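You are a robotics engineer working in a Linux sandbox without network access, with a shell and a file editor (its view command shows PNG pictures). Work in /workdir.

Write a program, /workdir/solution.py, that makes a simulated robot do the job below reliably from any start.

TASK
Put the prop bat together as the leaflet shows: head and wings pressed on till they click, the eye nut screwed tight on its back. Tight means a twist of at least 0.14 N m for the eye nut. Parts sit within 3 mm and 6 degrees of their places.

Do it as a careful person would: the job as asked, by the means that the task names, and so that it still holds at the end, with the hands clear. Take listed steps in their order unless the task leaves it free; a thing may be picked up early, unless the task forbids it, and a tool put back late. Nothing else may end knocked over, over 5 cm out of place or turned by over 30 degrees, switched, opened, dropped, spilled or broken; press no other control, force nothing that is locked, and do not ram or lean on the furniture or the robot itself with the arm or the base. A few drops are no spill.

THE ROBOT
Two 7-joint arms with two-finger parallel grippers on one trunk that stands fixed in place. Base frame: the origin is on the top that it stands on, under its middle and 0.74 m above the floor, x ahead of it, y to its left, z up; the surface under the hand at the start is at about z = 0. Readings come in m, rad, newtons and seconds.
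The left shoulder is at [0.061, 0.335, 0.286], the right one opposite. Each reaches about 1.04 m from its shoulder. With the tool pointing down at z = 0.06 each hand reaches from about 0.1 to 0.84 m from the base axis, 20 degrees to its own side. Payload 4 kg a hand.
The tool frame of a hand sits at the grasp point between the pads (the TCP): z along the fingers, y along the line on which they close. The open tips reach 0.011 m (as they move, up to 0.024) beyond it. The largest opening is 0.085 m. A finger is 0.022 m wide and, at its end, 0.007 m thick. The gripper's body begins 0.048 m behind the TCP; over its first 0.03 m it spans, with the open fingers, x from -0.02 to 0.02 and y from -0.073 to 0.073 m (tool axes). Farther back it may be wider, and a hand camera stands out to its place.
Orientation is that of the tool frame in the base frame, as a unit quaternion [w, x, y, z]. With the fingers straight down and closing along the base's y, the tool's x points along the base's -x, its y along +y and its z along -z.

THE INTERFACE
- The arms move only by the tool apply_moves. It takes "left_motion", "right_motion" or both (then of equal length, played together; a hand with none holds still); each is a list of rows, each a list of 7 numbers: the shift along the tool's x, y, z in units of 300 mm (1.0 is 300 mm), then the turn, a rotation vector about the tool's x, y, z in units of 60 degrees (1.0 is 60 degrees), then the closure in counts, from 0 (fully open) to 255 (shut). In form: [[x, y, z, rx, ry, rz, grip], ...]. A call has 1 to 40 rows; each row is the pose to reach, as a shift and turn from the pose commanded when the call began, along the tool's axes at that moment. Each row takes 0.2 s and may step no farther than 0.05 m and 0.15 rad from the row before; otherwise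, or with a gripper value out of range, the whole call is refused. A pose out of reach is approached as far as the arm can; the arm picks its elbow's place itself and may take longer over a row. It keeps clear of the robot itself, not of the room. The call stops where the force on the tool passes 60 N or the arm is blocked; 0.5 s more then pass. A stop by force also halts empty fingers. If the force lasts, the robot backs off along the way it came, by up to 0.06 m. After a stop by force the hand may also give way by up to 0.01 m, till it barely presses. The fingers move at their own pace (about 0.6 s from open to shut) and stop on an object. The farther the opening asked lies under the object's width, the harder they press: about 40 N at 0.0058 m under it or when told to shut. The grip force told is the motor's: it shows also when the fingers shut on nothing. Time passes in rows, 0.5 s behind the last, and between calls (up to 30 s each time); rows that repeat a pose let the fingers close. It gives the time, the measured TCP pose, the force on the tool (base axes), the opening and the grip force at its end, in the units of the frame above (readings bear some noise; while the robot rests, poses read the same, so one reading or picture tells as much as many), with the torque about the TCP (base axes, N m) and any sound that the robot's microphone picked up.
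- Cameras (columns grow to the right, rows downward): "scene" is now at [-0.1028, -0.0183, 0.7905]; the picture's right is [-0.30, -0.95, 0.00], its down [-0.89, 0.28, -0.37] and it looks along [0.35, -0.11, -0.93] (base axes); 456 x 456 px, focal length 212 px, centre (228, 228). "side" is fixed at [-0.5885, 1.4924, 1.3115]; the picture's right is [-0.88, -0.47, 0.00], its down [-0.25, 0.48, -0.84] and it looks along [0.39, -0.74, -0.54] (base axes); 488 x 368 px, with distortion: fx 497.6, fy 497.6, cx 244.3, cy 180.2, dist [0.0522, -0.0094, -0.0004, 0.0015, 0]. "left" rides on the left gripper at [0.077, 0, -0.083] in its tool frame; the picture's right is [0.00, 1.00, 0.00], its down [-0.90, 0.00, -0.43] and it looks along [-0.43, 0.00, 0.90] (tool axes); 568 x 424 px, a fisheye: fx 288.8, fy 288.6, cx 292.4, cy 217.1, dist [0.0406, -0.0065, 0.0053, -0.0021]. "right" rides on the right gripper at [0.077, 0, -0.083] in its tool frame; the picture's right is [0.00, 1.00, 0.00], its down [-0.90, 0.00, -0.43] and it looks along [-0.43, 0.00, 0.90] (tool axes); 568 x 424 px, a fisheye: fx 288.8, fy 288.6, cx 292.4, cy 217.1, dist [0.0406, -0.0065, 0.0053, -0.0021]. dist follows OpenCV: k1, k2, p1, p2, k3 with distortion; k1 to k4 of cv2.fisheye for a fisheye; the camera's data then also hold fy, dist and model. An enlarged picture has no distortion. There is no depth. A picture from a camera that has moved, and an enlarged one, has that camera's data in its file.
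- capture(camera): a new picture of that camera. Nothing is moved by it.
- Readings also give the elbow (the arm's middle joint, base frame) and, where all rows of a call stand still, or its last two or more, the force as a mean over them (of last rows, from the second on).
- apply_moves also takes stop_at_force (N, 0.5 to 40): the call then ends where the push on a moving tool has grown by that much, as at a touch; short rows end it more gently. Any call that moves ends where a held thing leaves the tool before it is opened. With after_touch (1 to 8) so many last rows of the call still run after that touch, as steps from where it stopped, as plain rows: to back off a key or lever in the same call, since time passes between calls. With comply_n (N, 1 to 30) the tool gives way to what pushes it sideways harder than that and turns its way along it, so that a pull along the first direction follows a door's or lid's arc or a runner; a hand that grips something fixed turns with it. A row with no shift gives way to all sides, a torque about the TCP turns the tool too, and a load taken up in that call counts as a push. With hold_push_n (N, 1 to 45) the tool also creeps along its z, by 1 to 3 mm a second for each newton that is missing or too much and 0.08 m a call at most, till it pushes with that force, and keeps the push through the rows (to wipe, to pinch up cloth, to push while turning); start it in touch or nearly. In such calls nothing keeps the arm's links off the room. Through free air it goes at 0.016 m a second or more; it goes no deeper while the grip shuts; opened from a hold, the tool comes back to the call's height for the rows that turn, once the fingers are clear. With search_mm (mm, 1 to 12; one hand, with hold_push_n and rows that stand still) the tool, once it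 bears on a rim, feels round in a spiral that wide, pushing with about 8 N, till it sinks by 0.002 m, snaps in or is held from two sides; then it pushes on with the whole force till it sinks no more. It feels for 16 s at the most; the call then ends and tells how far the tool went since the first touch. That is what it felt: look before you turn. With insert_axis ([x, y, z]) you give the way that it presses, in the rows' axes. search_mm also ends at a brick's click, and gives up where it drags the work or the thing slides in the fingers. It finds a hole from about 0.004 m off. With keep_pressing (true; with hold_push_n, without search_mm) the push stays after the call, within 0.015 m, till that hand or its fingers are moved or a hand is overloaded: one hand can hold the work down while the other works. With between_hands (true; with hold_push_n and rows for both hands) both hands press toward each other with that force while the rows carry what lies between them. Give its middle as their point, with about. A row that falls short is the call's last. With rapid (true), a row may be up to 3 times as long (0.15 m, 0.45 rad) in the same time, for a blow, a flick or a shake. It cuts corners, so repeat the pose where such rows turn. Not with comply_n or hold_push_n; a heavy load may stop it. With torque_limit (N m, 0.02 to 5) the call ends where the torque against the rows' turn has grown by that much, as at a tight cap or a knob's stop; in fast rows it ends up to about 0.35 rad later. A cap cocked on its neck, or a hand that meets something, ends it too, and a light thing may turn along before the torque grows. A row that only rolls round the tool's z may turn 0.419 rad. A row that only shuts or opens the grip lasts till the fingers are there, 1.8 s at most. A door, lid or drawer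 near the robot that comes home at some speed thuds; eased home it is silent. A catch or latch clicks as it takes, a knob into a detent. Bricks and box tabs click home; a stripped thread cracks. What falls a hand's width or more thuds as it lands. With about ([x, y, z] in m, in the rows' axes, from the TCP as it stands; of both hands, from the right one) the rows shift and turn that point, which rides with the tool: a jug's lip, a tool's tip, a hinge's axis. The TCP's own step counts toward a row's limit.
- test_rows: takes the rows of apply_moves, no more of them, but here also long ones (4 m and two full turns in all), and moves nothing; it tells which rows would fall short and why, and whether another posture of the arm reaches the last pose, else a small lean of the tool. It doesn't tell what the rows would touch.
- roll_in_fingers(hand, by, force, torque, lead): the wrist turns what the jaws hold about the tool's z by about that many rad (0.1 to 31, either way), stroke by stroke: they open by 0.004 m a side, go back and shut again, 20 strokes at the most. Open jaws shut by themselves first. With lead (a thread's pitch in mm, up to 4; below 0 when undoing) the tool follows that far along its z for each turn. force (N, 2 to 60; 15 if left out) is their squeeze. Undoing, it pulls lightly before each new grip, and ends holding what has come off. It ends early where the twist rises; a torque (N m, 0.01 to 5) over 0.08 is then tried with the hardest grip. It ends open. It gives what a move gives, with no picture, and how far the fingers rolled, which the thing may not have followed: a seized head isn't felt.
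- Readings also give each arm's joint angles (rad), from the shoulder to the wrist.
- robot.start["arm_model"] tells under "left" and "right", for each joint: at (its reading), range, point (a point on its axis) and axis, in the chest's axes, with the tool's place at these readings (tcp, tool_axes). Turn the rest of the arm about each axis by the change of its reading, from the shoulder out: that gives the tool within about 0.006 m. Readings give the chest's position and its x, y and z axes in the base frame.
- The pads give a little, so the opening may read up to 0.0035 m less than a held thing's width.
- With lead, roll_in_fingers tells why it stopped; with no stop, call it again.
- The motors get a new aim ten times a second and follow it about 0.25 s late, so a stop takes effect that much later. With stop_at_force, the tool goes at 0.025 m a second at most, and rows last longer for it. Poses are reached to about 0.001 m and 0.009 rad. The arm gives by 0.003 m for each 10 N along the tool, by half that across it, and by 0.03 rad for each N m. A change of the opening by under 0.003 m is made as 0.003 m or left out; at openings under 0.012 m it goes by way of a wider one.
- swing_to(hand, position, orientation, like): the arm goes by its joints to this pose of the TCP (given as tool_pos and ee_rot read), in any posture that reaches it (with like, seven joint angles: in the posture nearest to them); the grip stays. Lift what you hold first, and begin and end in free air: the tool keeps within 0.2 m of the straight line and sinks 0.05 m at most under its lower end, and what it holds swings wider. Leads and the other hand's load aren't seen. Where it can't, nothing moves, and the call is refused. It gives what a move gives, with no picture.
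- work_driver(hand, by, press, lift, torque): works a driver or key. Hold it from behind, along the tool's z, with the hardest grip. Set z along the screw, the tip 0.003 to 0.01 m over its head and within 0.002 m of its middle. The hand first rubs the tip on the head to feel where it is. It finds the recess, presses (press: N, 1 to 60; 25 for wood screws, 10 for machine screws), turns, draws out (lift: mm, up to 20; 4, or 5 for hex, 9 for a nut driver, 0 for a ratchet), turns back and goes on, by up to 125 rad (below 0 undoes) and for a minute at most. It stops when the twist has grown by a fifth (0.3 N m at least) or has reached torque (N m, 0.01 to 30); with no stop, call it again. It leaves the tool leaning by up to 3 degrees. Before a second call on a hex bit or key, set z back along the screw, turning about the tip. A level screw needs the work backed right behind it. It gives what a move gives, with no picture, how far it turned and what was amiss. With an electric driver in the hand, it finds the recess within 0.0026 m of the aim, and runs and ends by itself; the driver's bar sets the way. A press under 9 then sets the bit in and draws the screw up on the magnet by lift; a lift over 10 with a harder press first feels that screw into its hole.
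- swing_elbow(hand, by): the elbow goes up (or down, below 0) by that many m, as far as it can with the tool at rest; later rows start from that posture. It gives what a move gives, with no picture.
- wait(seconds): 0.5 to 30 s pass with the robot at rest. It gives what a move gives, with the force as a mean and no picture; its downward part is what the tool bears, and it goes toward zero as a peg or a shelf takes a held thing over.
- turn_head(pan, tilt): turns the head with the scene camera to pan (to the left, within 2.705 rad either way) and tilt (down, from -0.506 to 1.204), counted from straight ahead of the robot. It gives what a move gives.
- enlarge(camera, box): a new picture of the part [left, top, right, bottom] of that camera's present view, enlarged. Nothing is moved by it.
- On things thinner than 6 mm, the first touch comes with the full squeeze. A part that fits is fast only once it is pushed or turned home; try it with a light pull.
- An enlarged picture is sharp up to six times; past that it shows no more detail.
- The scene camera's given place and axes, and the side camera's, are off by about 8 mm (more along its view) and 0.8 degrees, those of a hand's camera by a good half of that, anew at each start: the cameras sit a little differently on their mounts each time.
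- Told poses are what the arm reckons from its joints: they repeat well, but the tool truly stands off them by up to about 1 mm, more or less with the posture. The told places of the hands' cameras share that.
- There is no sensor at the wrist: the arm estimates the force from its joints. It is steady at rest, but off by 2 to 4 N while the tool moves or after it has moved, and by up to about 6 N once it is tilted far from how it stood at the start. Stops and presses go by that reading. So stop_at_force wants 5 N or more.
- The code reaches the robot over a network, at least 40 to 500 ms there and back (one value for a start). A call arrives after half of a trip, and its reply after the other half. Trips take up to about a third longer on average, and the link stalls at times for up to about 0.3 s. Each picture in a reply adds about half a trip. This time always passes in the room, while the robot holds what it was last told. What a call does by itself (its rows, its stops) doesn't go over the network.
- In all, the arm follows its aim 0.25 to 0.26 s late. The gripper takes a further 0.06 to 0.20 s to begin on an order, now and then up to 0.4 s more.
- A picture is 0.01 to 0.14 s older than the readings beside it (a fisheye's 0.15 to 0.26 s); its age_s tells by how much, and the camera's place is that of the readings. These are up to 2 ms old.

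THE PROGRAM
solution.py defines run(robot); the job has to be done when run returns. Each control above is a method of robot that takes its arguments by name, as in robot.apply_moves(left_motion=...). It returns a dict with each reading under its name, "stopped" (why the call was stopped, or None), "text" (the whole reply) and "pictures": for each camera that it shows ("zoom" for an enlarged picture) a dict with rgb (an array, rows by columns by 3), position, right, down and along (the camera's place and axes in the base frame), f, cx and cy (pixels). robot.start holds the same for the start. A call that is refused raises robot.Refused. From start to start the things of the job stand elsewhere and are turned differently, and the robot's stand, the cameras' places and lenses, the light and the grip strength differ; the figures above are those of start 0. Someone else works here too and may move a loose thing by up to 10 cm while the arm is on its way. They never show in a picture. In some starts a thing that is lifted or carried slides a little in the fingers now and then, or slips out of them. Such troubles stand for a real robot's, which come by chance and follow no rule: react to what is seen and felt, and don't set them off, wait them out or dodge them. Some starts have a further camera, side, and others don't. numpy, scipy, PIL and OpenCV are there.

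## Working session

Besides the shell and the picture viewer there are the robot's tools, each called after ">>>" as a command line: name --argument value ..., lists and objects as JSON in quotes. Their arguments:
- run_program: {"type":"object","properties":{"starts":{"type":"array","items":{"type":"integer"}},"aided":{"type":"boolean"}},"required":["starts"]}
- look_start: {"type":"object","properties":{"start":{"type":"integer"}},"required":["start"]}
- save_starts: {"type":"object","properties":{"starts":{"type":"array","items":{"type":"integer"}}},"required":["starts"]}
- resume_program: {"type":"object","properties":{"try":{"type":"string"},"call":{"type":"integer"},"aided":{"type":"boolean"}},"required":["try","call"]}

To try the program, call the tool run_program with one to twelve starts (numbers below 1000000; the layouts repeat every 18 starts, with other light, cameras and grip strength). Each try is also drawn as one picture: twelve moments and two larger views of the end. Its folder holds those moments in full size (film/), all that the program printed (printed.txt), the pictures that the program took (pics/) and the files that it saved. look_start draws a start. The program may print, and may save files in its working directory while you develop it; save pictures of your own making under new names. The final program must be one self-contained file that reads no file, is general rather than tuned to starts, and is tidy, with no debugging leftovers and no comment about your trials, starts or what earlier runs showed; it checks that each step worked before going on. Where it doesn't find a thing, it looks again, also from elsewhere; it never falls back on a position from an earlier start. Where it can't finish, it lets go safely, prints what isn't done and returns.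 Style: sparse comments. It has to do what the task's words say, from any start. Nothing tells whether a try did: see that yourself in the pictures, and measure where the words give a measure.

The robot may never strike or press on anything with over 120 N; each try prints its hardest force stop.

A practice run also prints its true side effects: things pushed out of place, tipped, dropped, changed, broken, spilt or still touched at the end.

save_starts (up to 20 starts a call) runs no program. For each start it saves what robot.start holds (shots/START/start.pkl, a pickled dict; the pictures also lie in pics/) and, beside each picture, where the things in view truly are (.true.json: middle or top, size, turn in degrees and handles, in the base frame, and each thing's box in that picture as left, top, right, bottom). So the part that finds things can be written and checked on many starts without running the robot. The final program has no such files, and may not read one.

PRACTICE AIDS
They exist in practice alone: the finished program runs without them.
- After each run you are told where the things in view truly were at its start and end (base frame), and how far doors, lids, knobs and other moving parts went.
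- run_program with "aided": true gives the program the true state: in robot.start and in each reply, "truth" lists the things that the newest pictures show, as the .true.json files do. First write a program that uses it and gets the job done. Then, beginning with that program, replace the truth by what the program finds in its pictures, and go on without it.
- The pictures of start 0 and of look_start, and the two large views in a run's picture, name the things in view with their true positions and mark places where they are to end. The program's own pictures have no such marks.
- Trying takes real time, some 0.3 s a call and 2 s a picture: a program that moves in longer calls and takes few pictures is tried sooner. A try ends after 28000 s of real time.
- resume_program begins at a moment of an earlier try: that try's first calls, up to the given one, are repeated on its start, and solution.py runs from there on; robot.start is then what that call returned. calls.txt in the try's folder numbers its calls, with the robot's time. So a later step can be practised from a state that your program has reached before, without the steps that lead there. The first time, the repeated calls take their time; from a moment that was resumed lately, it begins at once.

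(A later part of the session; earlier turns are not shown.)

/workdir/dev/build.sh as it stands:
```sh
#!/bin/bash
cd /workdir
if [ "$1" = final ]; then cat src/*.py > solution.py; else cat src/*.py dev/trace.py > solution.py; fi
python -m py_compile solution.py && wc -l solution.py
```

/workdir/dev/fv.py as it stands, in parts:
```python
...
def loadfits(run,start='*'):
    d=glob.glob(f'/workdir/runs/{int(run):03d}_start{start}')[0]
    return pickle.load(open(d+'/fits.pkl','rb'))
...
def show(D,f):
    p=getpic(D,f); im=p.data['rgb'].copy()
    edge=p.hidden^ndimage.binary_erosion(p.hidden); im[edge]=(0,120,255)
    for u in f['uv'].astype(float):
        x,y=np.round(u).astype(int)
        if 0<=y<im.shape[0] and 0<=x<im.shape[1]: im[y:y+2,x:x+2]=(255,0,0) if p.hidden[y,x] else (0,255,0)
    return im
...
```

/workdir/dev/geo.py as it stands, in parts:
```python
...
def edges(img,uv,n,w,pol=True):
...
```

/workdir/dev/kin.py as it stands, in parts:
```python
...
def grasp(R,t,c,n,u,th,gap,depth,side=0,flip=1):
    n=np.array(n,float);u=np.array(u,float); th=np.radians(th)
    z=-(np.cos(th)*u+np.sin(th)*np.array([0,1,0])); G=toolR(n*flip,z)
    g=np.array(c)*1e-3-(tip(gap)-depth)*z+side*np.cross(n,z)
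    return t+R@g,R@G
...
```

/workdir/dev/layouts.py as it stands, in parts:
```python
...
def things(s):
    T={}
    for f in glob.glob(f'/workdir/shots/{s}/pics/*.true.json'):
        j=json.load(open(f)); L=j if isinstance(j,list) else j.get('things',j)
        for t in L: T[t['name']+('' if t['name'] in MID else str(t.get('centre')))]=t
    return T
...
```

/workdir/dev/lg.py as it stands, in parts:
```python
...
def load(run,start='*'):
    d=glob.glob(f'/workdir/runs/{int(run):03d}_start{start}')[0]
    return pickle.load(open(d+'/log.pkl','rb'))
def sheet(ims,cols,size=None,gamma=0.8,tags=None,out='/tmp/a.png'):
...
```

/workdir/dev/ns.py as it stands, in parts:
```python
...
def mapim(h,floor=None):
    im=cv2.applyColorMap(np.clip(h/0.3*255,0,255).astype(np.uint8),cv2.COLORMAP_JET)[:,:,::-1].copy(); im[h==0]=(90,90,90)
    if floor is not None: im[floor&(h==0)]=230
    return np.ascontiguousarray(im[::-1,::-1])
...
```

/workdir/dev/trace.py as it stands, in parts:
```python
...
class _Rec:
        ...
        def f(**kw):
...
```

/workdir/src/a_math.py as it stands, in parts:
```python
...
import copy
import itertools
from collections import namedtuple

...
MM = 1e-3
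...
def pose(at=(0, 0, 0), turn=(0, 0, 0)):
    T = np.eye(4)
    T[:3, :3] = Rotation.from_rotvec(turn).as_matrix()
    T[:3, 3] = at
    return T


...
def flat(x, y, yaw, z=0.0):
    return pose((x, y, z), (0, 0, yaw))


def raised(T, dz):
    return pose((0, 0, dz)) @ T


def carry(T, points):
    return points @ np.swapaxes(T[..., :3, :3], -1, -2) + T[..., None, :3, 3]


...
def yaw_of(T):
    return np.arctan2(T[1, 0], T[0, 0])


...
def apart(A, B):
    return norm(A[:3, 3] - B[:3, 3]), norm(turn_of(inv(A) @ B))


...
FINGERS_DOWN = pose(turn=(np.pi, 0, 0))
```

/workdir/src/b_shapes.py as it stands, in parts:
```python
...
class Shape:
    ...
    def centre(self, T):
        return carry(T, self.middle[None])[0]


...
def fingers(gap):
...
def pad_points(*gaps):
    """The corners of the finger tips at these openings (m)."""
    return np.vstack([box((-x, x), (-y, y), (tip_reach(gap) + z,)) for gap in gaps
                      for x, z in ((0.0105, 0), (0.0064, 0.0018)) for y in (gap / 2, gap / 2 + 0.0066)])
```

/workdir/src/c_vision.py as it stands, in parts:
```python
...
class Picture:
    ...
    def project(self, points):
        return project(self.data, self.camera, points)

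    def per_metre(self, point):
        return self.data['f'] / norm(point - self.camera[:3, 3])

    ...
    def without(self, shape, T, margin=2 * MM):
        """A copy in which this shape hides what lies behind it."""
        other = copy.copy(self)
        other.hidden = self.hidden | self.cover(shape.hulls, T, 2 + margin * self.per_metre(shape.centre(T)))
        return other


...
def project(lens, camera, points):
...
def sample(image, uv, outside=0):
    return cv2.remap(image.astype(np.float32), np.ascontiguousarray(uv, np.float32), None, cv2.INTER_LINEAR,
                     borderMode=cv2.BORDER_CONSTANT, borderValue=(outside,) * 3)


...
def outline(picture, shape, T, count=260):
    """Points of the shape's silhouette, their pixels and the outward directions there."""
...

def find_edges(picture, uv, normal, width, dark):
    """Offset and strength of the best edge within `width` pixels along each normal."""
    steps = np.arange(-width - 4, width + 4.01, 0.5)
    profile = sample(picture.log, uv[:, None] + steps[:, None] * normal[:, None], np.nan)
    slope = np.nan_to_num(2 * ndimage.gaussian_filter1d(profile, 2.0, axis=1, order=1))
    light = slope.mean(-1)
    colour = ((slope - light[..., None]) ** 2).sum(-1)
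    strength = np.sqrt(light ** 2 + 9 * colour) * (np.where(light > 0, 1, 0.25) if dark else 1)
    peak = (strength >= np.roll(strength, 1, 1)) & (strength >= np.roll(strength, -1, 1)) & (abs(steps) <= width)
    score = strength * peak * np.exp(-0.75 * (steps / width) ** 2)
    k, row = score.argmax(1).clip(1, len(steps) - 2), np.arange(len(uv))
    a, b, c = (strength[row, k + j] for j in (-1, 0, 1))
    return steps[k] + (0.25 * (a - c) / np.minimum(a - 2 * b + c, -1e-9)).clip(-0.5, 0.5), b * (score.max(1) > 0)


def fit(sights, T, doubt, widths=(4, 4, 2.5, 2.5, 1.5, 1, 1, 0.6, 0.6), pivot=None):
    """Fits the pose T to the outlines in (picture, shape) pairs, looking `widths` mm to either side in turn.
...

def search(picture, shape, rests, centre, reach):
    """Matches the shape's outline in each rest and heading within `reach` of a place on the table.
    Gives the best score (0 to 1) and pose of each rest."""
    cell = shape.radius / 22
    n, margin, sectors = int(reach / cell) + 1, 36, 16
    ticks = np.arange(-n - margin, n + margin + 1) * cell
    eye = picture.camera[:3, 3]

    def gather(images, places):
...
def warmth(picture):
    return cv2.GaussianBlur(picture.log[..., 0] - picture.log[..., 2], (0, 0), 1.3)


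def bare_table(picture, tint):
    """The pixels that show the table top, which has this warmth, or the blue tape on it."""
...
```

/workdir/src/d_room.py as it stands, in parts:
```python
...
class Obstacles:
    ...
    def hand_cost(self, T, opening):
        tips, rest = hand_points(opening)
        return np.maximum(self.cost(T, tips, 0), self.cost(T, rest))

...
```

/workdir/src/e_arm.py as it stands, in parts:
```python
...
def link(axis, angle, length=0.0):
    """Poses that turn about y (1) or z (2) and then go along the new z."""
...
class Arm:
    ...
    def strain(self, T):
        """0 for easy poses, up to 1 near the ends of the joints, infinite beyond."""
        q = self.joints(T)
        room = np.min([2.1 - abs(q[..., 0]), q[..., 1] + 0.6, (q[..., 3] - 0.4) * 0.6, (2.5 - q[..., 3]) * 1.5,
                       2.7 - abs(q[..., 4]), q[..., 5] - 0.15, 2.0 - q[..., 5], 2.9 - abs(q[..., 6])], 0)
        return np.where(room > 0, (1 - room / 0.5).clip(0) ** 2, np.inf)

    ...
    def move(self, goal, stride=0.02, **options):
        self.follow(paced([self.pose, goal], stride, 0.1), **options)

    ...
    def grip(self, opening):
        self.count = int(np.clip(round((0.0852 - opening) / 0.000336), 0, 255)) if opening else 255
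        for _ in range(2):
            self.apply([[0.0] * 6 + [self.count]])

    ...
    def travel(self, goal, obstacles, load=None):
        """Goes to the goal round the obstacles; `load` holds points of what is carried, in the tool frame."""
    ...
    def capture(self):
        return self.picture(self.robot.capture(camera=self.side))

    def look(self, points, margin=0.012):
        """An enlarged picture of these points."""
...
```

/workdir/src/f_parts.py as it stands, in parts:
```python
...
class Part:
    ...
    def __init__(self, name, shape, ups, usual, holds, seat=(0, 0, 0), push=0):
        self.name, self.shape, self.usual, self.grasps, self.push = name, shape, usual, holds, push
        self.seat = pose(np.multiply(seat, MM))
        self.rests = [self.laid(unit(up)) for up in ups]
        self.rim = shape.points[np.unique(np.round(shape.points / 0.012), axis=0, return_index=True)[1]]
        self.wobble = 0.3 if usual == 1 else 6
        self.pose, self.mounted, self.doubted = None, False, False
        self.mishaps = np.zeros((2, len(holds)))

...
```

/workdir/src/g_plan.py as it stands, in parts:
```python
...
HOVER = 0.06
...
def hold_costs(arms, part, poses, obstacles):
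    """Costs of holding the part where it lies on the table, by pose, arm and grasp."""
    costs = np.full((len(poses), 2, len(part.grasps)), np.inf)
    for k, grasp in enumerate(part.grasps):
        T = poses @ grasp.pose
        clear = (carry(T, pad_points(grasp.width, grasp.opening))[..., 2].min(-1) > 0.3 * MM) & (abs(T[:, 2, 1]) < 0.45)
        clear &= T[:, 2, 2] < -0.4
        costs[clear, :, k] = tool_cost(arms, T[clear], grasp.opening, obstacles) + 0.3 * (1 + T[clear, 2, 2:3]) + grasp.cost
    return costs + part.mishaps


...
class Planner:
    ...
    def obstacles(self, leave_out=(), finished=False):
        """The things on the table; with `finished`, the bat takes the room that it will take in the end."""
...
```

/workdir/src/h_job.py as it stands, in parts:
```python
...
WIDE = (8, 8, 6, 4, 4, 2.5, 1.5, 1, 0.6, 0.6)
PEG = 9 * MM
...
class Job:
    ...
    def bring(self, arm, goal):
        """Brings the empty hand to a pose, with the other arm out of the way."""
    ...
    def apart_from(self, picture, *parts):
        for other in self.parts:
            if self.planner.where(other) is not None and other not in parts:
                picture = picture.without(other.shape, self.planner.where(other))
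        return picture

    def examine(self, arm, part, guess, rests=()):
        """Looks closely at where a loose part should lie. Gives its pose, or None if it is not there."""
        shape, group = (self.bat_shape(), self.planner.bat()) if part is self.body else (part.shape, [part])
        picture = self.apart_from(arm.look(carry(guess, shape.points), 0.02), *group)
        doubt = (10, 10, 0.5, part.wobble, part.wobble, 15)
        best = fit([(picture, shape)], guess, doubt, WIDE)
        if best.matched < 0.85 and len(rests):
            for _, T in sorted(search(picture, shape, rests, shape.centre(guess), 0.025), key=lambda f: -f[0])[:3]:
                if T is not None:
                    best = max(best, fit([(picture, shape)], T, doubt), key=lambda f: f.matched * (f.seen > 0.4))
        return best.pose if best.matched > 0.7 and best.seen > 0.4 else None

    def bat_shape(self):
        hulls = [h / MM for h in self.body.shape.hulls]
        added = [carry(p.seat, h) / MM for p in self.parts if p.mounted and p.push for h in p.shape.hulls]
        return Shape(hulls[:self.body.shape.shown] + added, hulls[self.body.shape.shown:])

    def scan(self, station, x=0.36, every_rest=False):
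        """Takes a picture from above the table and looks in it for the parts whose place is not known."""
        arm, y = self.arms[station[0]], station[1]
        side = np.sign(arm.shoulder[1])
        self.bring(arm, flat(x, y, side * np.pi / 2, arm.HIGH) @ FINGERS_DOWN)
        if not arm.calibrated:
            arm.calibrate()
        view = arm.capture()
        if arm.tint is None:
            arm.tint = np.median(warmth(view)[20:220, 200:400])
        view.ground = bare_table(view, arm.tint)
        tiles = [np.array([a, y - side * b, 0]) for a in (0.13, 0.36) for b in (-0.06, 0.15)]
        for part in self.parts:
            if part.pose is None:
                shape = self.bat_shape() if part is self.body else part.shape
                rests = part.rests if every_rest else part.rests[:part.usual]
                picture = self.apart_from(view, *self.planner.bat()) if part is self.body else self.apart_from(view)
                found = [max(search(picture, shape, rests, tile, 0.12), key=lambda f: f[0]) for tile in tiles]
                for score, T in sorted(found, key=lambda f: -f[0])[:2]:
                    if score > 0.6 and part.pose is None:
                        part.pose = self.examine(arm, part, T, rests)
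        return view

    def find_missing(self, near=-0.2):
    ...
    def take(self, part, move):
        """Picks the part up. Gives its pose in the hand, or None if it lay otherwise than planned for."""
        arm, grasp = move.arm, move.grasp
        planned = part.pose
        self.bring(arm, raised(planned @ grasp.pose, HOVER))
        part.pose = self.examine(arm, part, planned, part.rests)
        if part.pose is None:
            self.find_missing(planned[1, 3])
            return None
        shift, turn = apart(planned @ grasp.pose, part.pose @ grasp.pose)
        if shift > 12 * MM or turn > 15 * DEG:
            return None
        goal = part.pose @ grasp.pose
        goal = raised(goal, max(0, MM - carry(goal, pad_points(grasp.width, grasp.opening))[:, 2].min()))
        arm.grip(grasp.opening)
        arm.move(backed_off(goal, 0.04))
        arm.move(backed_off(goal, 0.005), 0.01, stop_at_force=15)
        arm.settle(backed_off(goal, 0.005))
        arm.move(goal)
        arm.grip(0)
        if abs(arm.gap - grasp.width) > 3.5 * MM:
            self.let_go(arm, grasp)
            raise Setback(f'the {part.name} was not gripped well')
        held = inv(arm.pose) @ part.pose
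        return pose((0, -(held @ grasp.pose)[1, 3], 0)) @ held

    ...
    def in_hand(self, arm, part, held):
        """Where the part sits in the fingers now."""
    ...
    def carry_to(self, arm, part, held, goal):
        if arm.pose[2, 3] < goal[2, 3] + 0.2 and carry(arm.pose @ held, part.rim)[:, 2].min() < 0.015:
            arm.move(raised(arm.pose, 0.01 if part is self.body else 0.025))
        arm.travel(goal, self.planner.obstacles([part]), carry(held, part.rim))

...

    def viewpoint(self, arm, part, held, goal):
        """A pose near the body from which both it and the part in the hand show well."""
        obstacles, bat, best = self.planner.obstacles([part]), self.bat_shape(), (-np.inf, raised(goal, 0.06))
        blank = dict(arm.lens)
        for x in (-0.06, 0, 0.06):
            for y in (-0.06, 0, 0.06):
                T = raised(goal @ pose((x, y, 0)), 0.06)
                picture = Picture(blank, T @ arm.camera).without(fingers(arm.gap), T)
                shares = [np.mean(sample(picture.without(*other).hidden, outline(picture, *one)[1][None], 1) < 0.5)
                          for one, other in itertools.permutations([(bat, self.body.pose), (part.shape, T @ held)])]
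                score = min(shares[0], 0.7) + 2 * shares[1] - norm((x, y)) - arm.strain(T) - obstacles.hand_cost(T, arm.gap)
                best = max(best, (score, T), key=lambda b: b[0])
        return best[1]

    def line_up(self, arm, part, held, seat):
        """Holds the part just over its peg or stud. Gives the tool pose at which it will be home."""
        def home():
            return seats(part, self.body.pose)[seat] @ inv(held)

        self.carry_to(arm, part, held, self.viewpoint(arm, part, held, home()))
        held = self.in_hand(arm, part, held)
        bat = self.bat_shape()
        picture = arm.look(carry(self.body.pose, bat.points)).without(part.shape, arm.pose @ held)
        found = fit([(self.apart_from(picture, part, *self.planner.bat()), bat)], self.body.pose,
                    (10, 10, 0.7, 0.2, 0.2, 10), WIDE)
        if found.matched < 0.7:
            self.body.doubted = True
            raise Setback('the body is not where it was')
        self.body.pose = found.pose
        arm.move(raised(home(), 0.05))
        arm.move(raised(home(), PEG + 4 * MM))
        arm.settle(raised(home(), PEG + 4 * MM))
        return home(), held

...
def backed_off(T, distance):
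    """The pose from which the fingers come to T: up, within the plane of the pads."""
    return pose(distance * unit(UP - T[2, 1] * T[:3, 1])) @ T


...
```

View /tmp/a.png

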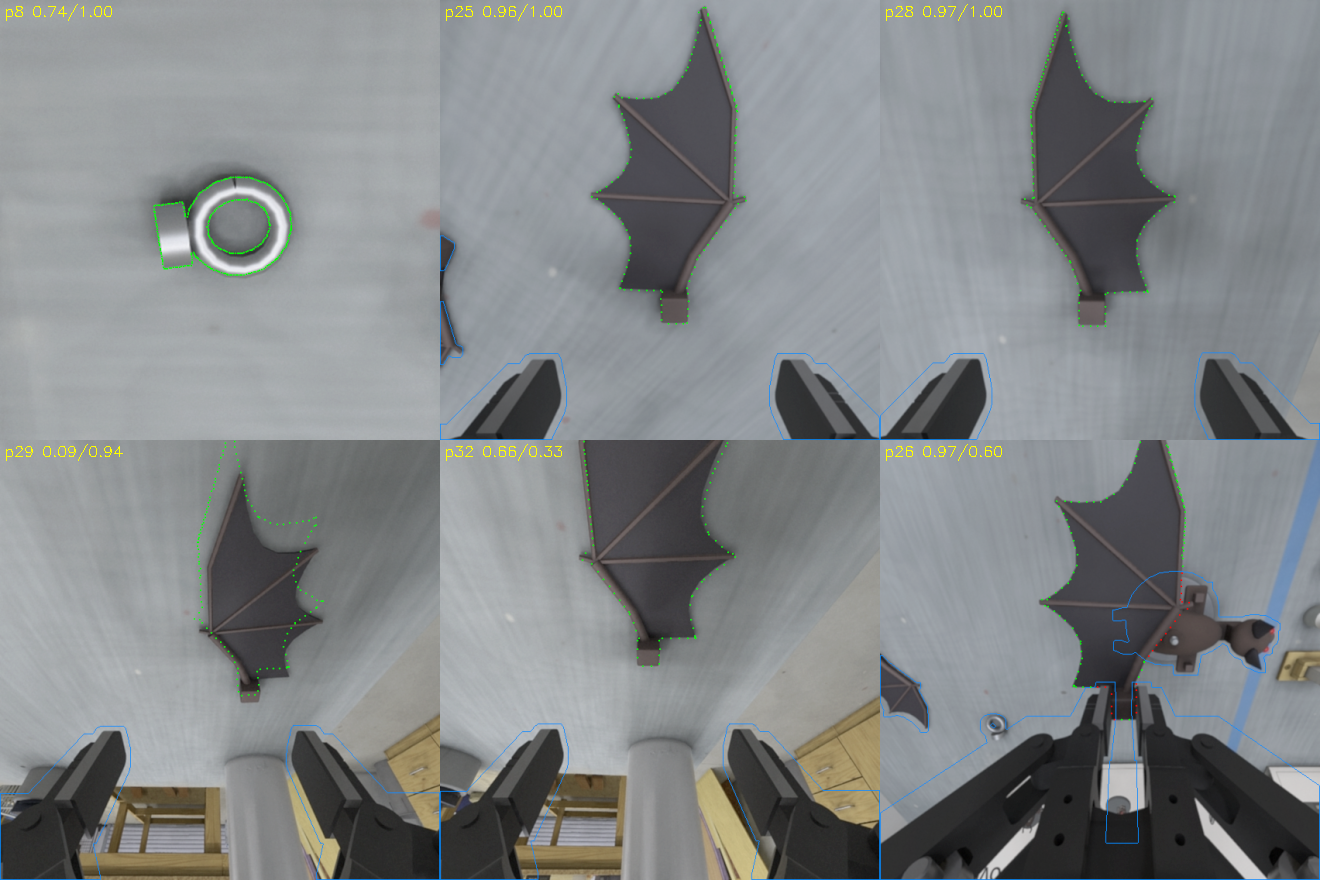

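```bash
cd /workdir; cat dev/t11.py; cat > dev/t13.py <<'E'
from fv import *
import types
D=loadfits(19,1)
st=pickle.load(open(glob.glob('/workdir/shots/1/start.pkl')[0],'rb'))
rb=types.SimpleNamespace(start=st)
job=Job(rb); P=job.planner; P.heights=D['heights'].astype(np.float32); P.floor=D['floor']
def last(pic): return max([f for f in D['fits'] if f['pic']==pic],key=lambda f:f['result'][1])['result'][0]
for p,n in zip(job.parts,(10,22,6,7,8)): p.pose=last(n)
nut=job.nut
print(nut.pose)
now=P.obstacles([nut])
for k,g in enumerate(nut.grasps):
    T=nut.pose@g.pose
    print(k, carry(T,pad_points(g.width,g.opening))[:,2].min()/MM, T[2,1].round(2), T[2,2].round(2), [a.strain(T).round(2) for a in job.arms], now.hand_cost(T,g.opening))
im=mapim(now.layers[2][0],P.floor); sheet([im],1,size=1100,gamma=1)
E
cd dev; python t13.py
```

```text
from ns import *
import time, layouts
class FR:
    def __init__(s,st): s.start=st
st,_=load(18,19); arms=[Arm(FR(st),s) for s in('left','right')]
for a in arms:
    T=a.pose; print(apart(a.forward(a.joints(T)),T))
OUT=pickle.load(open('dev/maps.pkl','rb'))
NM={'body':'bat body','head':'bat head','left wing':'left bat wing','right wing':'right bat wing','eye nut':'eye nut'}
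FIX=[rod((*a.shoulder[:2]/MM,0),(*a.shoulder[:2]/MM,350),50)*MM for a in arms]+[rod((-5,0,0),(-5,0,350),50)*MM,box((0,72),(-32,32),(0,110))*MM]
for L in eval(sys.argv[1]):
    TT=layouts.things(L)
    if L+18 in OUT: h,fl,P=OUT[L+18]
    else:
        h=np.zeros(CELLS); P={n:truepose(t) for n,t in TT.items() if n in MID}
        for n,t in TT.items():
            if n not in MID:
                a,b,c=np.array(t['size'])/2; h=with_hulls(h,[box((-a,a),(-b,b),(0,max(0.09,t['centre'][2]+c)))],flat(*t['centre'][:2],t['yaw']*DEG))
        fl=(h==0)&(GRID[...,0]>-0.03)&(GRID[...,1]>min(p[1,3] for p in P.values())-0.08)&(GRID[...,1]<0.6)
    parts=make_parts()
    for p in parts:
        p.pose=P[NM[p.name]]
    pl=Planner(arms,parts); pl.map(h,fl); h=pl.heights; t0=time.time(); out=f'{L}: '
    def d(p,m):
        k=[g is m.grasp for g in p.grasps].index(True); T=p.pose@m.grasp.pose
        return f'{m.arm.side[0].upper()}{k}({np.arccos(min(1,-T[2,2]))/DEG:.0f}° {m.arm.strain(T):.1f} {pl.obstacles([p]).hand_cost(T,m.grasp.opening):.1f})'
    for _ in range(3):
        m=pl.body_move()
        if not m: break
        b=parts[0]; out+=f'BODY {d(b,m)} {apart(b.pose,m.target)[0]*100:.0f}cm {apart(b.pose,m.target)[1]/DEG:.0f}° '; b.pose=m.target
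    for ahead in (True,False):
      for p in parts[1:]:
        for _ in range(4):
            try: m,fin=pl.next_move(p,ahead)
            except Setback as e: out+=f'[{e}] '; break
            if fin:
                if not ahead: out+=f'{p.name[:5]}:{d(p,m)}! '; p.mounted=True
                break
            out+=f'{p.name[:5]}:{d(p,m)}>{apart(p.pose,m.target)[0]*100:.0f}cm '; p.pose=m.target
    print(out,f'{time.time()-t0:.0f}s',flush=True)
    if len(sys.argv)>2:
        IMS=globals().setdefault('IMS',[])
        B=parts[0].pose; hh=h
        for p in parts: p.mounted=False; p.pose=P[NM[p.name]] if p is not parts[0] else B; hh=with_hulls(hh,p.shape.hulls,p.pose)
        for p in parts[1:4]: hh=with_hulls(hh,p.shape.hulls,B@p.seat)
        IMS.append(cv2.resize(mapim(hh,fl)[50:200,130:350],None,fx=2.4,fy=2.4,interpolation=0)); sheet(IMS,3,gamma=1)
        for p in parts[1:]:
            ob=pl.obstacles([p]); c=hold_costs(arms,p,p.pose[None],ob)[0]
            if np.isfinite(c).sum()>3: continue
            print(p.name,p.pose[:3,3])
            for k,g in enumerate(p.grasps):
                T=p.pose@g.pose; low=carry(T,pad_points(g.width,g.opening))[:,2].min()
                tips,rest=hand_points(g.opening)
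                if low>0.3*MM and T[2,2]<-0.4: print('  ',k,f'{low/MM:.1f}',rest[ob.layers[2][0][cell_of(carry(T,rest))]>carry(T,rest)[:,2]-0.004][:2].ravel()/MM,ob.cost(T,tips,0),ob.cost(T,rest),*[f'{a.strain(T):.1f} {a.joints(T)[[0,3,4,5,6]]}' for a in arms])
[[ 0.03 -0.24 -0.97  0.44]
 [-0.99  0.13 -0.06 -0.13]
 [ 0.14  0.96 -0.23  0.01]
 [ 0.    0.    0.    1.  ]]
0 -1.8190113365309617 0.14 -0.68 [np.float64(0.82), np.float64(inf)] inf
1 -1.8190113365309617 -0.14 -0.68 [np.float64(0.0), np.float64(0.77)] inf
2 -1.8569704064003365 0.14 -0.74 [np.float64(0.47), np.float64(inf)] 2.0
3 -1.8569704064003365 -0.14 -0.74 [np.float64(0.0), np.float64(0.6)] 2.0
4 -1.6310562103591213 0.14 -0.91 [np.float64(0.27), np.float64(0.28)] 0.0
5 -1.6310562103591213 -0.14 -0.91 [np.float64(0.27), np.float64(0.28)] 0.0
6 -2.190782844648541 0.14 -0.99 [np.float64(0.0), np.float64(0.02)] 0.25
7 -2.1907828446485373 -0.14 -0.99 [np.float64(0.0), np.float64(0.02)] 0.0
8 -1.5101248956243332 0.14 -0.89 [np.float64(0.09), np.float64(0.0)] inf
9 -1.5101248956243332 -0.14 -0.89 [np.float64(0.2), np.float64(0.4)] inf
10 -12.32097536838845 0.96 0.23 [np.float64(0.35), np.float64(0.87)] inf
11 -12.32097536838845 -0.96 0.23 [np.float64(0.35), np.float64(0.87)] inf
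12 -11.704969293600726 0.96 0.27 [np.float64(0.86), np.float64(0.34)] inf
13 -11.704969293600726 -0.96 0.27 [np.float64(0.86), np.float64(0.34)] inf
14 -14.59131721325399 0.96 0.15 [np.float64(0.74), np.float64(inf)] inf
15 -14.59131721325399 -0.96 0.15 [np.float64(0.74), np.float64(inf)] inf
16 -0.7119781658280407 -0.03 -0.99 [np.float64(0.0), np.float64(0.01)] 0.0
17 -0.7119781658280407 0.03 -0.99 [np.float64(0.0), np.float64(0.01)] 0.0
18 0.894275000043656 -0.03 -0.94 [np.float64(0.21), np.float64(0.24)] 0.0
19 0.894275000043649 0.03 -0.94 [np.float64(0.29), np.float64(0.24)] 0.0
20 0.46742755012310966 -0.03 -0.81 [np.float64(0.14), np.float64(0.38)] 0.25
21 0.4674275501230993 0.03 -0.81 [np.float64(0.14), np.float64(0.0)] 0.25
```

View /tmp/a.png

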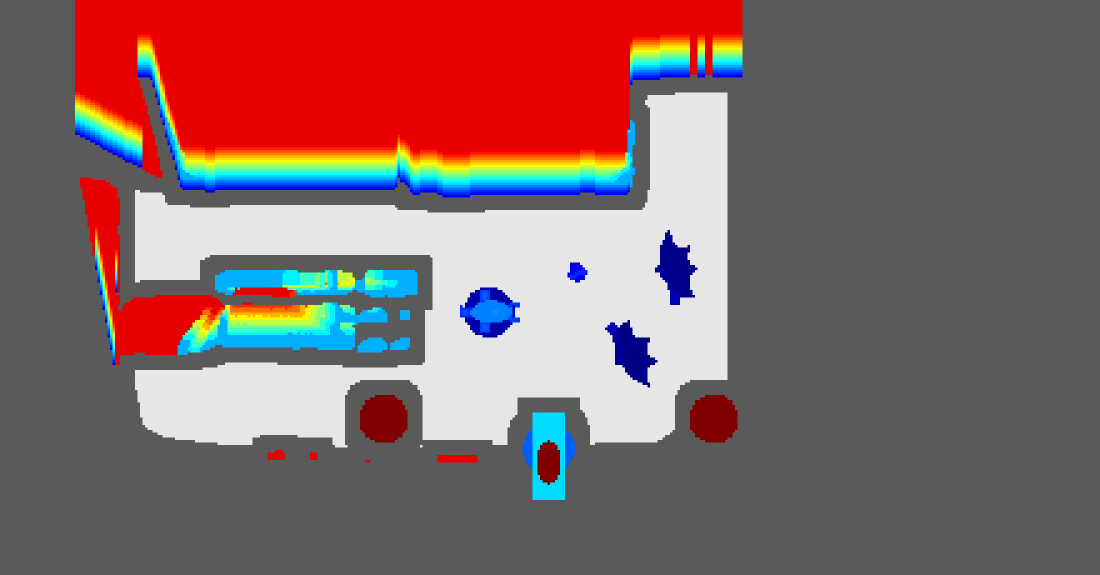

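```bash
cd /workdir; python dev/fv.py 19 1 25,8 all
```

```text
(no output)
```

View /tmp/a.png

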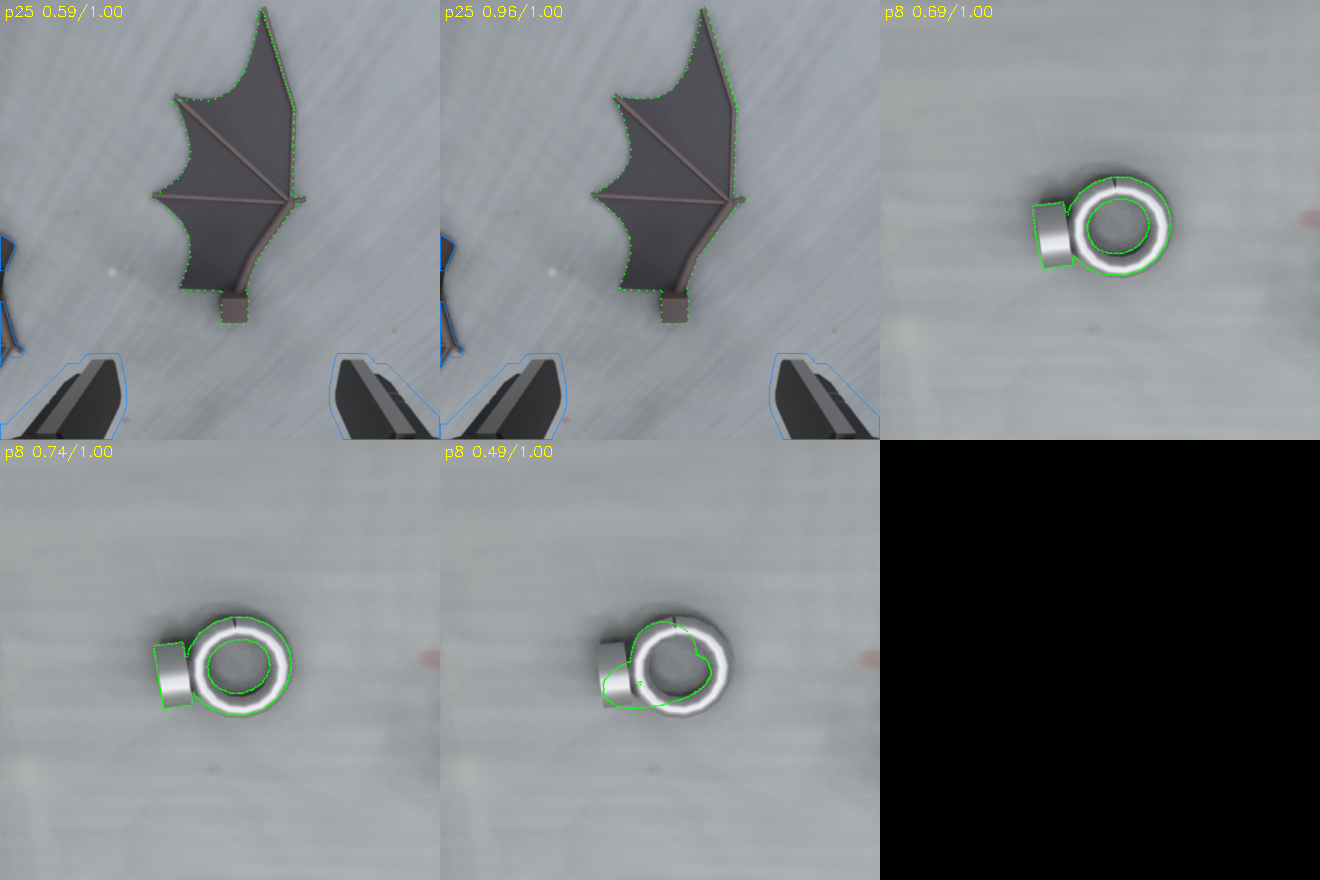

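```bash
cd /workdir; python - <<'E'
import sys; sys.path.insert(0,'dev')
import layouts,re,collections
for L in range(18):
    T=layouts.things(L)
    own=[t['centre'] for n,t in T.items() if 'bat' in n or n=='eye nut']
    import numpy as np
    own=np.array(own); print(L, own[:,:2].min(0), own[:,:2].max(0), sorted({re.sub(r' ?\d+$','',n) for n in T if 'bat ' not in n and n!='eye nut'}))
E
```

```text
0 [ 0.088 -0.298] [0.603 0.096] ['fence cross rail[0.33, 0.42, 0.006]', 'fence leaflet[0.614, 0.42, 0.133]', 'finial[0.211, 0.187, 0.024]', 'finial[0.211, 0.245, 0.024]', 'finial[0.267, 0.187, 0.024]', 'finial[0.267, 0.245, 0.024]', 'small headstone[0.33, 0.215, 0.044]']
1 [ 0.191 -0.257] [0.605 0.119] ['small headstone[0.33, 0.315, 0.044]']
2 [ 0.15  -0.455] [ 0.554 -0.072] ['finial[0.211, 0.087, 0.024]', 'finial[0.267, 0.087, 0.024]', 'finial[0.267, 0.145, 0.024]', 'small headstone[0.33, 0.115, 0.044]']
3 [ 0.171 -0.287] [0.596 0.217] ['finial[0.267, 0.287, 0.024]', 'small headstone[0.33, 0.315, 0.044]']
4 [ 0.1   -0.336] [0.617 0.052] []
5 [ 0.123 -0.239] [0.597 0.114] ['small headstone[0.33, 0.315, 0.044]']
6 [ 0.106 -0.717] [ 0.596 -0.333] ['fence cross rail[0.33, 0.02, 0.006]', 'fence leaflet[0.614, 0.02, 0.133]', 'finial[0.211, -0.155, 0.024]', 'finial[0.211, -0.213, 0.024]', 'finial[0.267, -0.155, 0.024]', 'finial[0.267, -0.213, 0.024]', 'small headstone[0.33, -0.185, 0.044]', 'tall picket[0.278, 0.197, 0.089]']
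7 [ 0.186 -0.155] [0.578 0.193] ['fence cross rail[0.33, 0.52, 0.006]', 'fence leaflet[0.613, 0.52, 0.133]', 'finial[0.211, 0.287, 0.024]', 'finial[0.211, 0.345, 0.024]', 'finial[0.267, 0.287, 0.024]', 'finial[0.267, 0.345, 0.024]', 'small headstone[0.33, 0.315, 0.044]']
8 [ 0.103 -0.266] [0.593 0.018] ['finial[0.267, 0.187, 0.024]', 'small headstone[0.33, 0.215, 0.044]']
9 [ 0.163 -0.273] [0.626 0.16 ] ['finial[0.267, 0.287, 0.024]', 'small headstone[0.33, 0.315, 0.044]']
10 [ 0.165 -0.14 ] [0.598 0.044] ['finial[0.211, 0.287, 0.024]', 'finial[0.211, 0.345, 0.024]', 'finial[0.267, 0.287, 0.024]', 'finial[0.267, 0.345, 0.024]', 'small headstone[0.33, 0.315, 0.044]']
11 [ 0.188 -0.277] [0.615 0.11 ] ['small headstone[0.33, 0.315, 0.044]']
12 [ 0.123 -0.221] [0.563 0.174] ['finial[0.211, 0.287, 0.024]', 'finial[0.211, 0.345, 0.024]', 'finial[0.267, 0.287, 0.024]', 'finial[0.267, 0.345, 0.024]', 'small headstone[0.33, 0.315, 0.044]']
13 [ 0.163 -0.273] [0.607 0.234] ['finial[0.211, 0.287, 0.024]', 'finial[0.211, 0.345, 0.024]', 'finial[0.267, 0.287, 0.024]', 'finial[0.267, 0.345, 0.024]', 'small headstone[0.33, 0.315, 0.044]']
14 [ 0.086 -0.189] [0.624 0.148] ['fence cross rail[0.33, 0.47, 0.006]', 'fence leaflet[0.614, 0.47, 0.133]', 'finial[0.211, 0.237, 0.024]', 'finial[0.211, 0.295, 0.024]', 'finial[0.267, 0.237, 0.024]', 'finial[0.267, 0.295, 0.024]', 'small headstone[0.33, 0.265, 0.044]', 'tall picket[0.278, 0.647, 0.089]']
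15 [ 0.126 -0.283] [0.571 0.152] ['small headstone[0.33, 0.315, 0.044]']
16 [ 0.125 -0.256] [0.618 0.193] ['finial[0.211, 0.287, 0.024]', 'finial[0.211, 0.345, 0.024]', 'finial[0.267, 0.287, 0.024]', 'finial[0.267, 0.345, 0.024]', 'small headstone[0.33, 0.315, 0.044]']
17 [ 0.224 -0.312] [0.566 0.085] ['fence leaflet[0.564, 0.42, 0.133]', 'finial[0.217, 0.187, 0.024]', 'small headstone[0.28, 0.215, 0.044]']
```

```bash
cd /workdir; python - <<'E'
import re
def sub(f,a,b,n=1):
    s=open(f).read(); assert s.count(a)>=1,(f,a); open(f,'w').write(s.replace(a,b) if n==0 else s.replace(a,b,n))
sub('src/f_parts.py',"self.wobble = 0.3 if usual == 1 else 6","self.wobble = (0.3, 0.7, 6)[usual - 1]\n        self.likeness = 0.7 if shape.dark else 0.58")
sub('src/g_plan.py',"min(-1) > 0.3 * MM)","min(-1) > -1 * MM)")
sub('src/c_vision.py',"def search(picture",'''def best_fit(picture, shape, T, doubt, widths, pivot=None):
    """Like fit, but starts again from close by where the outline has caught on inner edges."""
    best = fit([(picture, shape)], T, doubt, widths, pivot)
    for way in np.vstack([picture.camera[:3, :2].T, -picture.camera[:3, :2].T]) * [1, 1, 0]:
        if 0.3 < best.matched < 0.85:
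            other = fit([(picture, shape)], pose(1.5 * MM * way) @ best.pose, doubt, widths[-6:], pivot)
            best = other if other.matched > best.matched + 0.05 else best
    return best


def search(picture''')
f='src/h_job.py'
sub(f,'''    def examine(self, arm, part, guess, rests=()):
        """Looks closely at where a loose part should lie. Gives its pose, or None if it is not there."""
        shape, group = (self.bat_shape(), self.planner.bat()) if part is self.body else (part.shape, [part])
        picture = self.apart_from(arm.look(carry(guess, shape.points), 0.02), *group)
        doubt = (10, 10, 0.5, part.wobble, part.wobble, 15)
        best = fit([(picture, shape)], guess, doubt, WIDE)
        if best.matched < 0.85 and len(rests):
            for _, T in sorted(search(picture, shape, rests, shape.centre(guess), 0.025), key=lambda f: -f[0])[:3]:
                if T is not None:
                    best = max(best, fit([(picture, shape)], T, doubt), key=lambda f: f.matched * (f.seen > 0.4))
        return best.pose if best.matched > 0.7 and best.seen > 0.4 else None
''','''    def sought(self, picture, part):
        """The picture with all other known things masked, and the shape to look for in it."""
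        if part is self.body:
            return self.apart_from(picture, *self.planner.bat()), self.bat_shape()
        return self.apart_from(picture, part), part.shape

    def examine(self, arm, part, guess):
        """Looks closely at where a loose part should lie. Gives its pose, or None if it is not there."""
        points = (self.bat_shape() if part is self.body else part.shape).points
        picture, shape = self.sought(arm.look(carry(guess, points), 0.02), part)
        doubt = (10, 10, 0.5, part.wobble, part.wobble, 15)
        best = best_fit(picture, shape, guess, doubt, WIDE)
        if best.matched < part.likeness + 0.15:
            for _, T in sorted(search(picture, shape, part.rests, shape.centre(guess), 0.025), key=lambda f: -f[0])[:3]:
                if T is not None:
                    best = max(best, fit([(picture, shape)], T, doubt), key=lambda f: f.matched * (f.seen > 0.4))
        return best.pose if best.matched > part.likeness and best.seen > 0.4 else None

    def overview(self, arm):
        view = arm.capture()
        if arm.tint is None:
            arm.tint = np.median(warmth(view)[20:220, 200:400])
        view.ground = bare_table(view, arm.tint)
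        return view

    def pick_out(self, arm, view, part, places, rests):
        """Searches the view round these places and examines the likeliest finds."""
        picture, shape = self.sought(view, part)
        found = [max(search(picture, shape, rests, place, 0.12), key=lambda f: f[0]) for place in places]
        for score, T in sorted(found, key=lambda f: -f[0])[:2]:
            if score > 0.6 and part.pose is None:
                part.pose = self.examine(arm, part, T)
''')
sub(f,'''        view = arm.capture()
        if arm.tint is None:
            arm.tint = np.median(warmth(view)[20:220, 200:400])
        view.ground = bare_table(view, arm.tint)
        tiles = [np.array([a, y - side * b, 0]) for a in (0.13, 0.36) for b in (-0.06, 0.15)]
        for part in self.parts:
            if part.pose is None:
                shape = self.bat_shape() if part is self.body else part.shape
                rests = part.rests if every_rest else part.rests[:part.usual]
                picture = self.apart_from(view, *self.planner.bat()) if part is self.body else self.apart_from(view)
                found = [max(search(picture, shape, rests, tile, 0.12), key=lambda f: f[0]) for tile in tiles]
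                for score, T in sorted(found, key=lambda f: -f[0])[:2]:
                    if score > 0.6 and part.pose is None:
                        part.pose = self.examine(arm, part, T, rests)
        return view
''','''        view = self.overview(arm)
        tiles = [np.array([a, y - side * b, 0]) for a in (0.13, 0.36) for b in (-0.06, 0.15)]
        for part in self.parts:
            if part.pose is None:
                self.pick_out(arm, view, part, tiles, part.rests if every_rest else part.rests[:part.usual])
        return view
''')
sub(f,'''        self.bring(arm, raised(planned @ grasp.pose, HOVER))
        part.pose = self.examine(arm, part, planned, part.rests)
        if part.pose is None:
            self.find_missing(planned[1, 3])
            return None
''','''        hover = raised(planned @ grasp.pose, HOVER)
        upright = flat(*part.shape.centre(planned)[:2], yaw_of(hover @ link(2, np.pi / 2)) + np.pi / 2) @ FINGERS_DOWN
        choice = [hover] + [raised(upright, z) @ pose((-x, 0, 0)) for z in (0.1, 0.15, 0.22) for x in (0.03, -0.02)]
        self.bring(arm, self.viewpoint(arm, choice, self.planner.obstacles(), part.shape, planned))
        part.pose = self.examine(arm, part, planned)
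        if part.pose is None:
            self.find_missing(planned[1, 3])
            return None
''')
sub(f,'''        arm.grip(grasp.opening)
        arm.move(backed_off(goal, 0.04))
''','''        arm.grip(grasp.opening)
        arm.travel(backed_off(goal, 0.04), self.planner.obstacles([part]))
''')
sub(f,'''    def viewpoint(self, arm, part, held, goal):
        """A pose near the body from which both it and the part in the hand show well."""
        obstacles, bat, best = self.planner.obstacles([part]), self.bat_shape(), (-np.inf, raised(goal, 0.06))
        blank = dict(arm.lens)
        for x in (-0.06, 0, 0.06):
            for y in (-0.06, 0, 0.06):
                T = raised(goal @ pose((x, y, 0)), 0.06)
                picture = Picture(blank, T @ arm.camera).without(fingers(arm.gap), T)
                shares = [np.mean(sample(picture.without(*other).hidden, outline(picture, *one)[1][None], 1) < 0.5)
                          for one, other in itertools.permutations([(bat, self.body.pose), (part.shape, T @ held)])]
                score = min(shares[0], 0.7) + 2 * shares[1] - norm((x, y)) - arm.strain(T) - obstacles.hand_cost(T, arm.gap)
                best = max(best, (score, T), key=lambda b: b[0])
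        return best[1]
''','''    def viewpoint(self, arm, choice, obstacles, shape, place, load=None):
        """The tool pose from which the shape shows best, and with it the load: a shape and its pose in the hand."""
        def merit(T):
            gap = arm.gap if load else arm.OPEN
            picture = Picture(arm.lens, T @ arm.camera).without(fingers(gap), T)
            if load:
                carried = load[0], T @ load[1]
                seen = min(in_view(picture.without(*carried), shape, place), 0.7)
                seen += 2 * in_view(picture.without(shape, place), *carried)
            else:
                seen = 4 * in_view(picture, shape, place)
            return seen - 2 * apart(T, choice[0])[0] - 0.5 * arm.strain(T) - obstacles.hand_cost(T, gap)

        return max(choice, key=merit)
''')
sub(f,'''        self.carry_to(arm, part, held, self.viewpoint(arm, part, held, home()))
        held = self.in_hand(arm, part, held)
        bat = self.bat_shape()
''','''        bat = self.bat_shape()
        choice = [raised(home() @ pose((x, y, 0)), 0.06) for x in (0, -0.06, 0.06) for y in (0, -0.06, 0.06)]
        self.carry_to(arm, part, held, self.viewpoint(
            arm, choice, self.planner.obstacles([part]), bat, self.body.pose, (part.shape, held)))
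        held = self.in_hand(arm, part, held)
''')
sub(f,'''        found = fit([(self.apart_from(picture, part, *self.planner.bat()), bat)], self.body.pose,
                    (10, 10, 0.7, 0.2, 0.2, 10), WIDE)
''','''        found = best_fit(self.apart_from(picture, part, *self.planner.bat()), bat, self.body.pose,
                         (10, 10, 0.7, 0.2, 0.2, 10), WIDE)
''')
sub(f,"        arm.move(raised(home(), PEG + 4 * MM))\n","        arm.move(raised(home(), PEG + 4 * MM), stop_at_force=15)\n")
sub('src/c_vision.py',"def find_edges(",'''def in_view(picture, shape, T):
    """The share of the shape's outline that the picture can show."""
    points = carry(T, outline(picture, shape, T)[0])
    weight = 1 / np.array([picture.per_metre(point) for point in points])
    return np.average(sample(picture.hidden, picture.project(points)[None], 1)[0] < 0.5, weights=weight)


def find_edges(''')
sub('src/a_math.py',"import itertools\n","")
E
cat > dev/sm.py <<'E'
# summary of a run: sm.py run [pattern]
import sys,glob,re
pat=re.compile(sys.argv[2] if len(sys.argv)>2 else 'SETBACK|REFUSED|END|Error|EVENT.*(force|block|reach|thud|crack|left the)')
for d in sorted(glob.glob(f'/workdir/runs/{int(sys.argv[1]):03d}_start*'),key=lambda d:int(d.split('start')[1])):
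    print('##',d.split('/')[-1])
    try: L=open(d+'/trace.txt').read().split('\n')
    except Exception as e: print(e); continue
    last=None;k=0
    for l in L:
        if pat.search(l):
            key=re.sub(r'^\s*\d+\s+','',l)
            if key==last: continue
            last=key;k+=1
            if k<=int(sys.argv[3] if len(sys.argv)>3 else 8) or 'END' in l: print(re.sub(r' +',' ',l)[:230].replace("[('head', True), ('left wing', True), ('right wing', True), ('eye nut', True)]",'ALL'))
E
python - <<'E'
import sys; sys.path.insert(0,'/workdir/dev')
from ns import *
for yaw in (0,1,2,-2):
  for lean in (0,0.7,-1.1):
    hover=flat(0,0,yaw)@FINGERS_DOWN@pose(turn=(0,lean,0))
    up=flat(0,0,yaw_of(hover@link(2,np.pi/2))+np.pi/2)@FINGERS_DOWN
    print(round(apart(up,hover)[1],2),end=' ')
E
dev/build.sh
```

```text
0.0 0.7 1.1 0.0 0.7 1.1 0.0 0.7 1.1 0.0 0.7 1.1 1347 solution.py
```

>>> run_program --starts '[1,3]' --aided true

```text
start 1: the program ran to its end; ended at 593 s after 364 calls; force stops 0; side effects: none; picture: runs/020_start1/film.png
truly, at the start (base frame, m): bat body middle [0.272, 0.119, 0.042], turned 90.0 degrees; bat head middle [0.348, -0.105, 0.016], turned 25.0 degrees; left bat wing middle [0.191, -0.168, 0.008], turned 129.0 degrees; right bat wing middle [0.361, -0.257, 0.008], turned 91.0 degrees; eye nut middle [0.425, -0.127, 0.006], turned -87.0 degrees; bat leaflet middle [0.605, 0.06, 0.133], turned -89.0 degrees; small headstone middle [0.33, 0.315, 0.044], turned -90.0 degrees
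truly, at the end (base frame, m): bat body middle [0.273, 0.123, 0.042], turned 74.0 degrees; bat head middle [0.288, 0.178, 0.077], turned 74.0 degrees; left bat wing middle [0.183, 0.155, 0.066], turned 74.0 degrees; right bat wing middle [0.365, 0.102, 0.066], turned 74.0 degrees; eye nut middle [0.27, 0.113, 0.098], turned -61.0 degrees; finial middle [0.267, 0.287, 0.024], turned 90.0 degrees; finial middle [0.211, 0.287, 0.024], turned 90.0 degrees; small headstone middle [0.33, 0.315, 0.044], turned -90.0 degrees; finial middle [0.267, 0.345, 0.024], turned 90.0 degrees; finial middle [0.211, 0.345, 0.024], turned 90.0 degrees; tall picket middle [0.278, 0.753, 0.089], turned -90.0 degrees; tall picket middle [0.278, 0.697, 0.089], turned -90.0 degrees; short picket middle [0.222, 0.753, 0.074], turned -90.0 degrees; short picket middle [0.222, 0.697, 0.074], turned -90.0 degrees; bat leaflet middle [0.605, 0.06, 0.133], turned -89.0 degrees; fence cross rail middle [0.33, 0.52, 0.006], turned -90.0 degrees
the right wing was not gripped well
Stopped: row 1 steps farther than a row can; nothing moved
Not done: eye nut

start 3: the program ran to its end; ended at 701 s after 334 calls; force stops 0; side effects: none; picture: runs/020_start3/film.png
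truly, at the start (base frame, m): bat body middle [0.233, -0.095, 0.042], turned -126.0 degrees; bat head middle [0.171, 0.217, 0.016], turned -60.0 degrees; left bat wing middle [0.268, -0.287, 0.008], turned 166.0 degrees; right bat wing middle [0.366, 0.088, 0.008], turned 136.0 degrees; eye nut middle [0.415, -0.087, 0.006], turned 87.0 degrees; bat leaflet middle [0.596, -0.071, 0.133], turned -86.0 degrees; small headstone middle [0.33, 0.315, 0.044], turned -90.0 degrees; finial middle [0.267, 0.287, 0.024], turned 90.0 degrees
truly, at the end (base frame, m): bat body middle [0.233, -0.095, 0.042], turned -126.0 degrees; bat head middle [0.569, 0.239, 0.017], turned 35.0 degrees; left bat wing middle [0.268, -0.287, 0.008], turned 166.0 degrees; right bat wing middle [0.366, 0.088, 0.008], turned 136.0 degrees; eye nut middle [0.372, -0.054, 0.006], turned -95.0 degrees; tall picket middle [0.278, 0.697, 0.089], turned -90.0 degrees
the right arm was held up
the left arm was held up
the eye nut was not gripped well
the eye nut was not gripped well
the eye nut was not gripped well
the left arm was held up
Not done: head, left wing, right wing, eye nut
```

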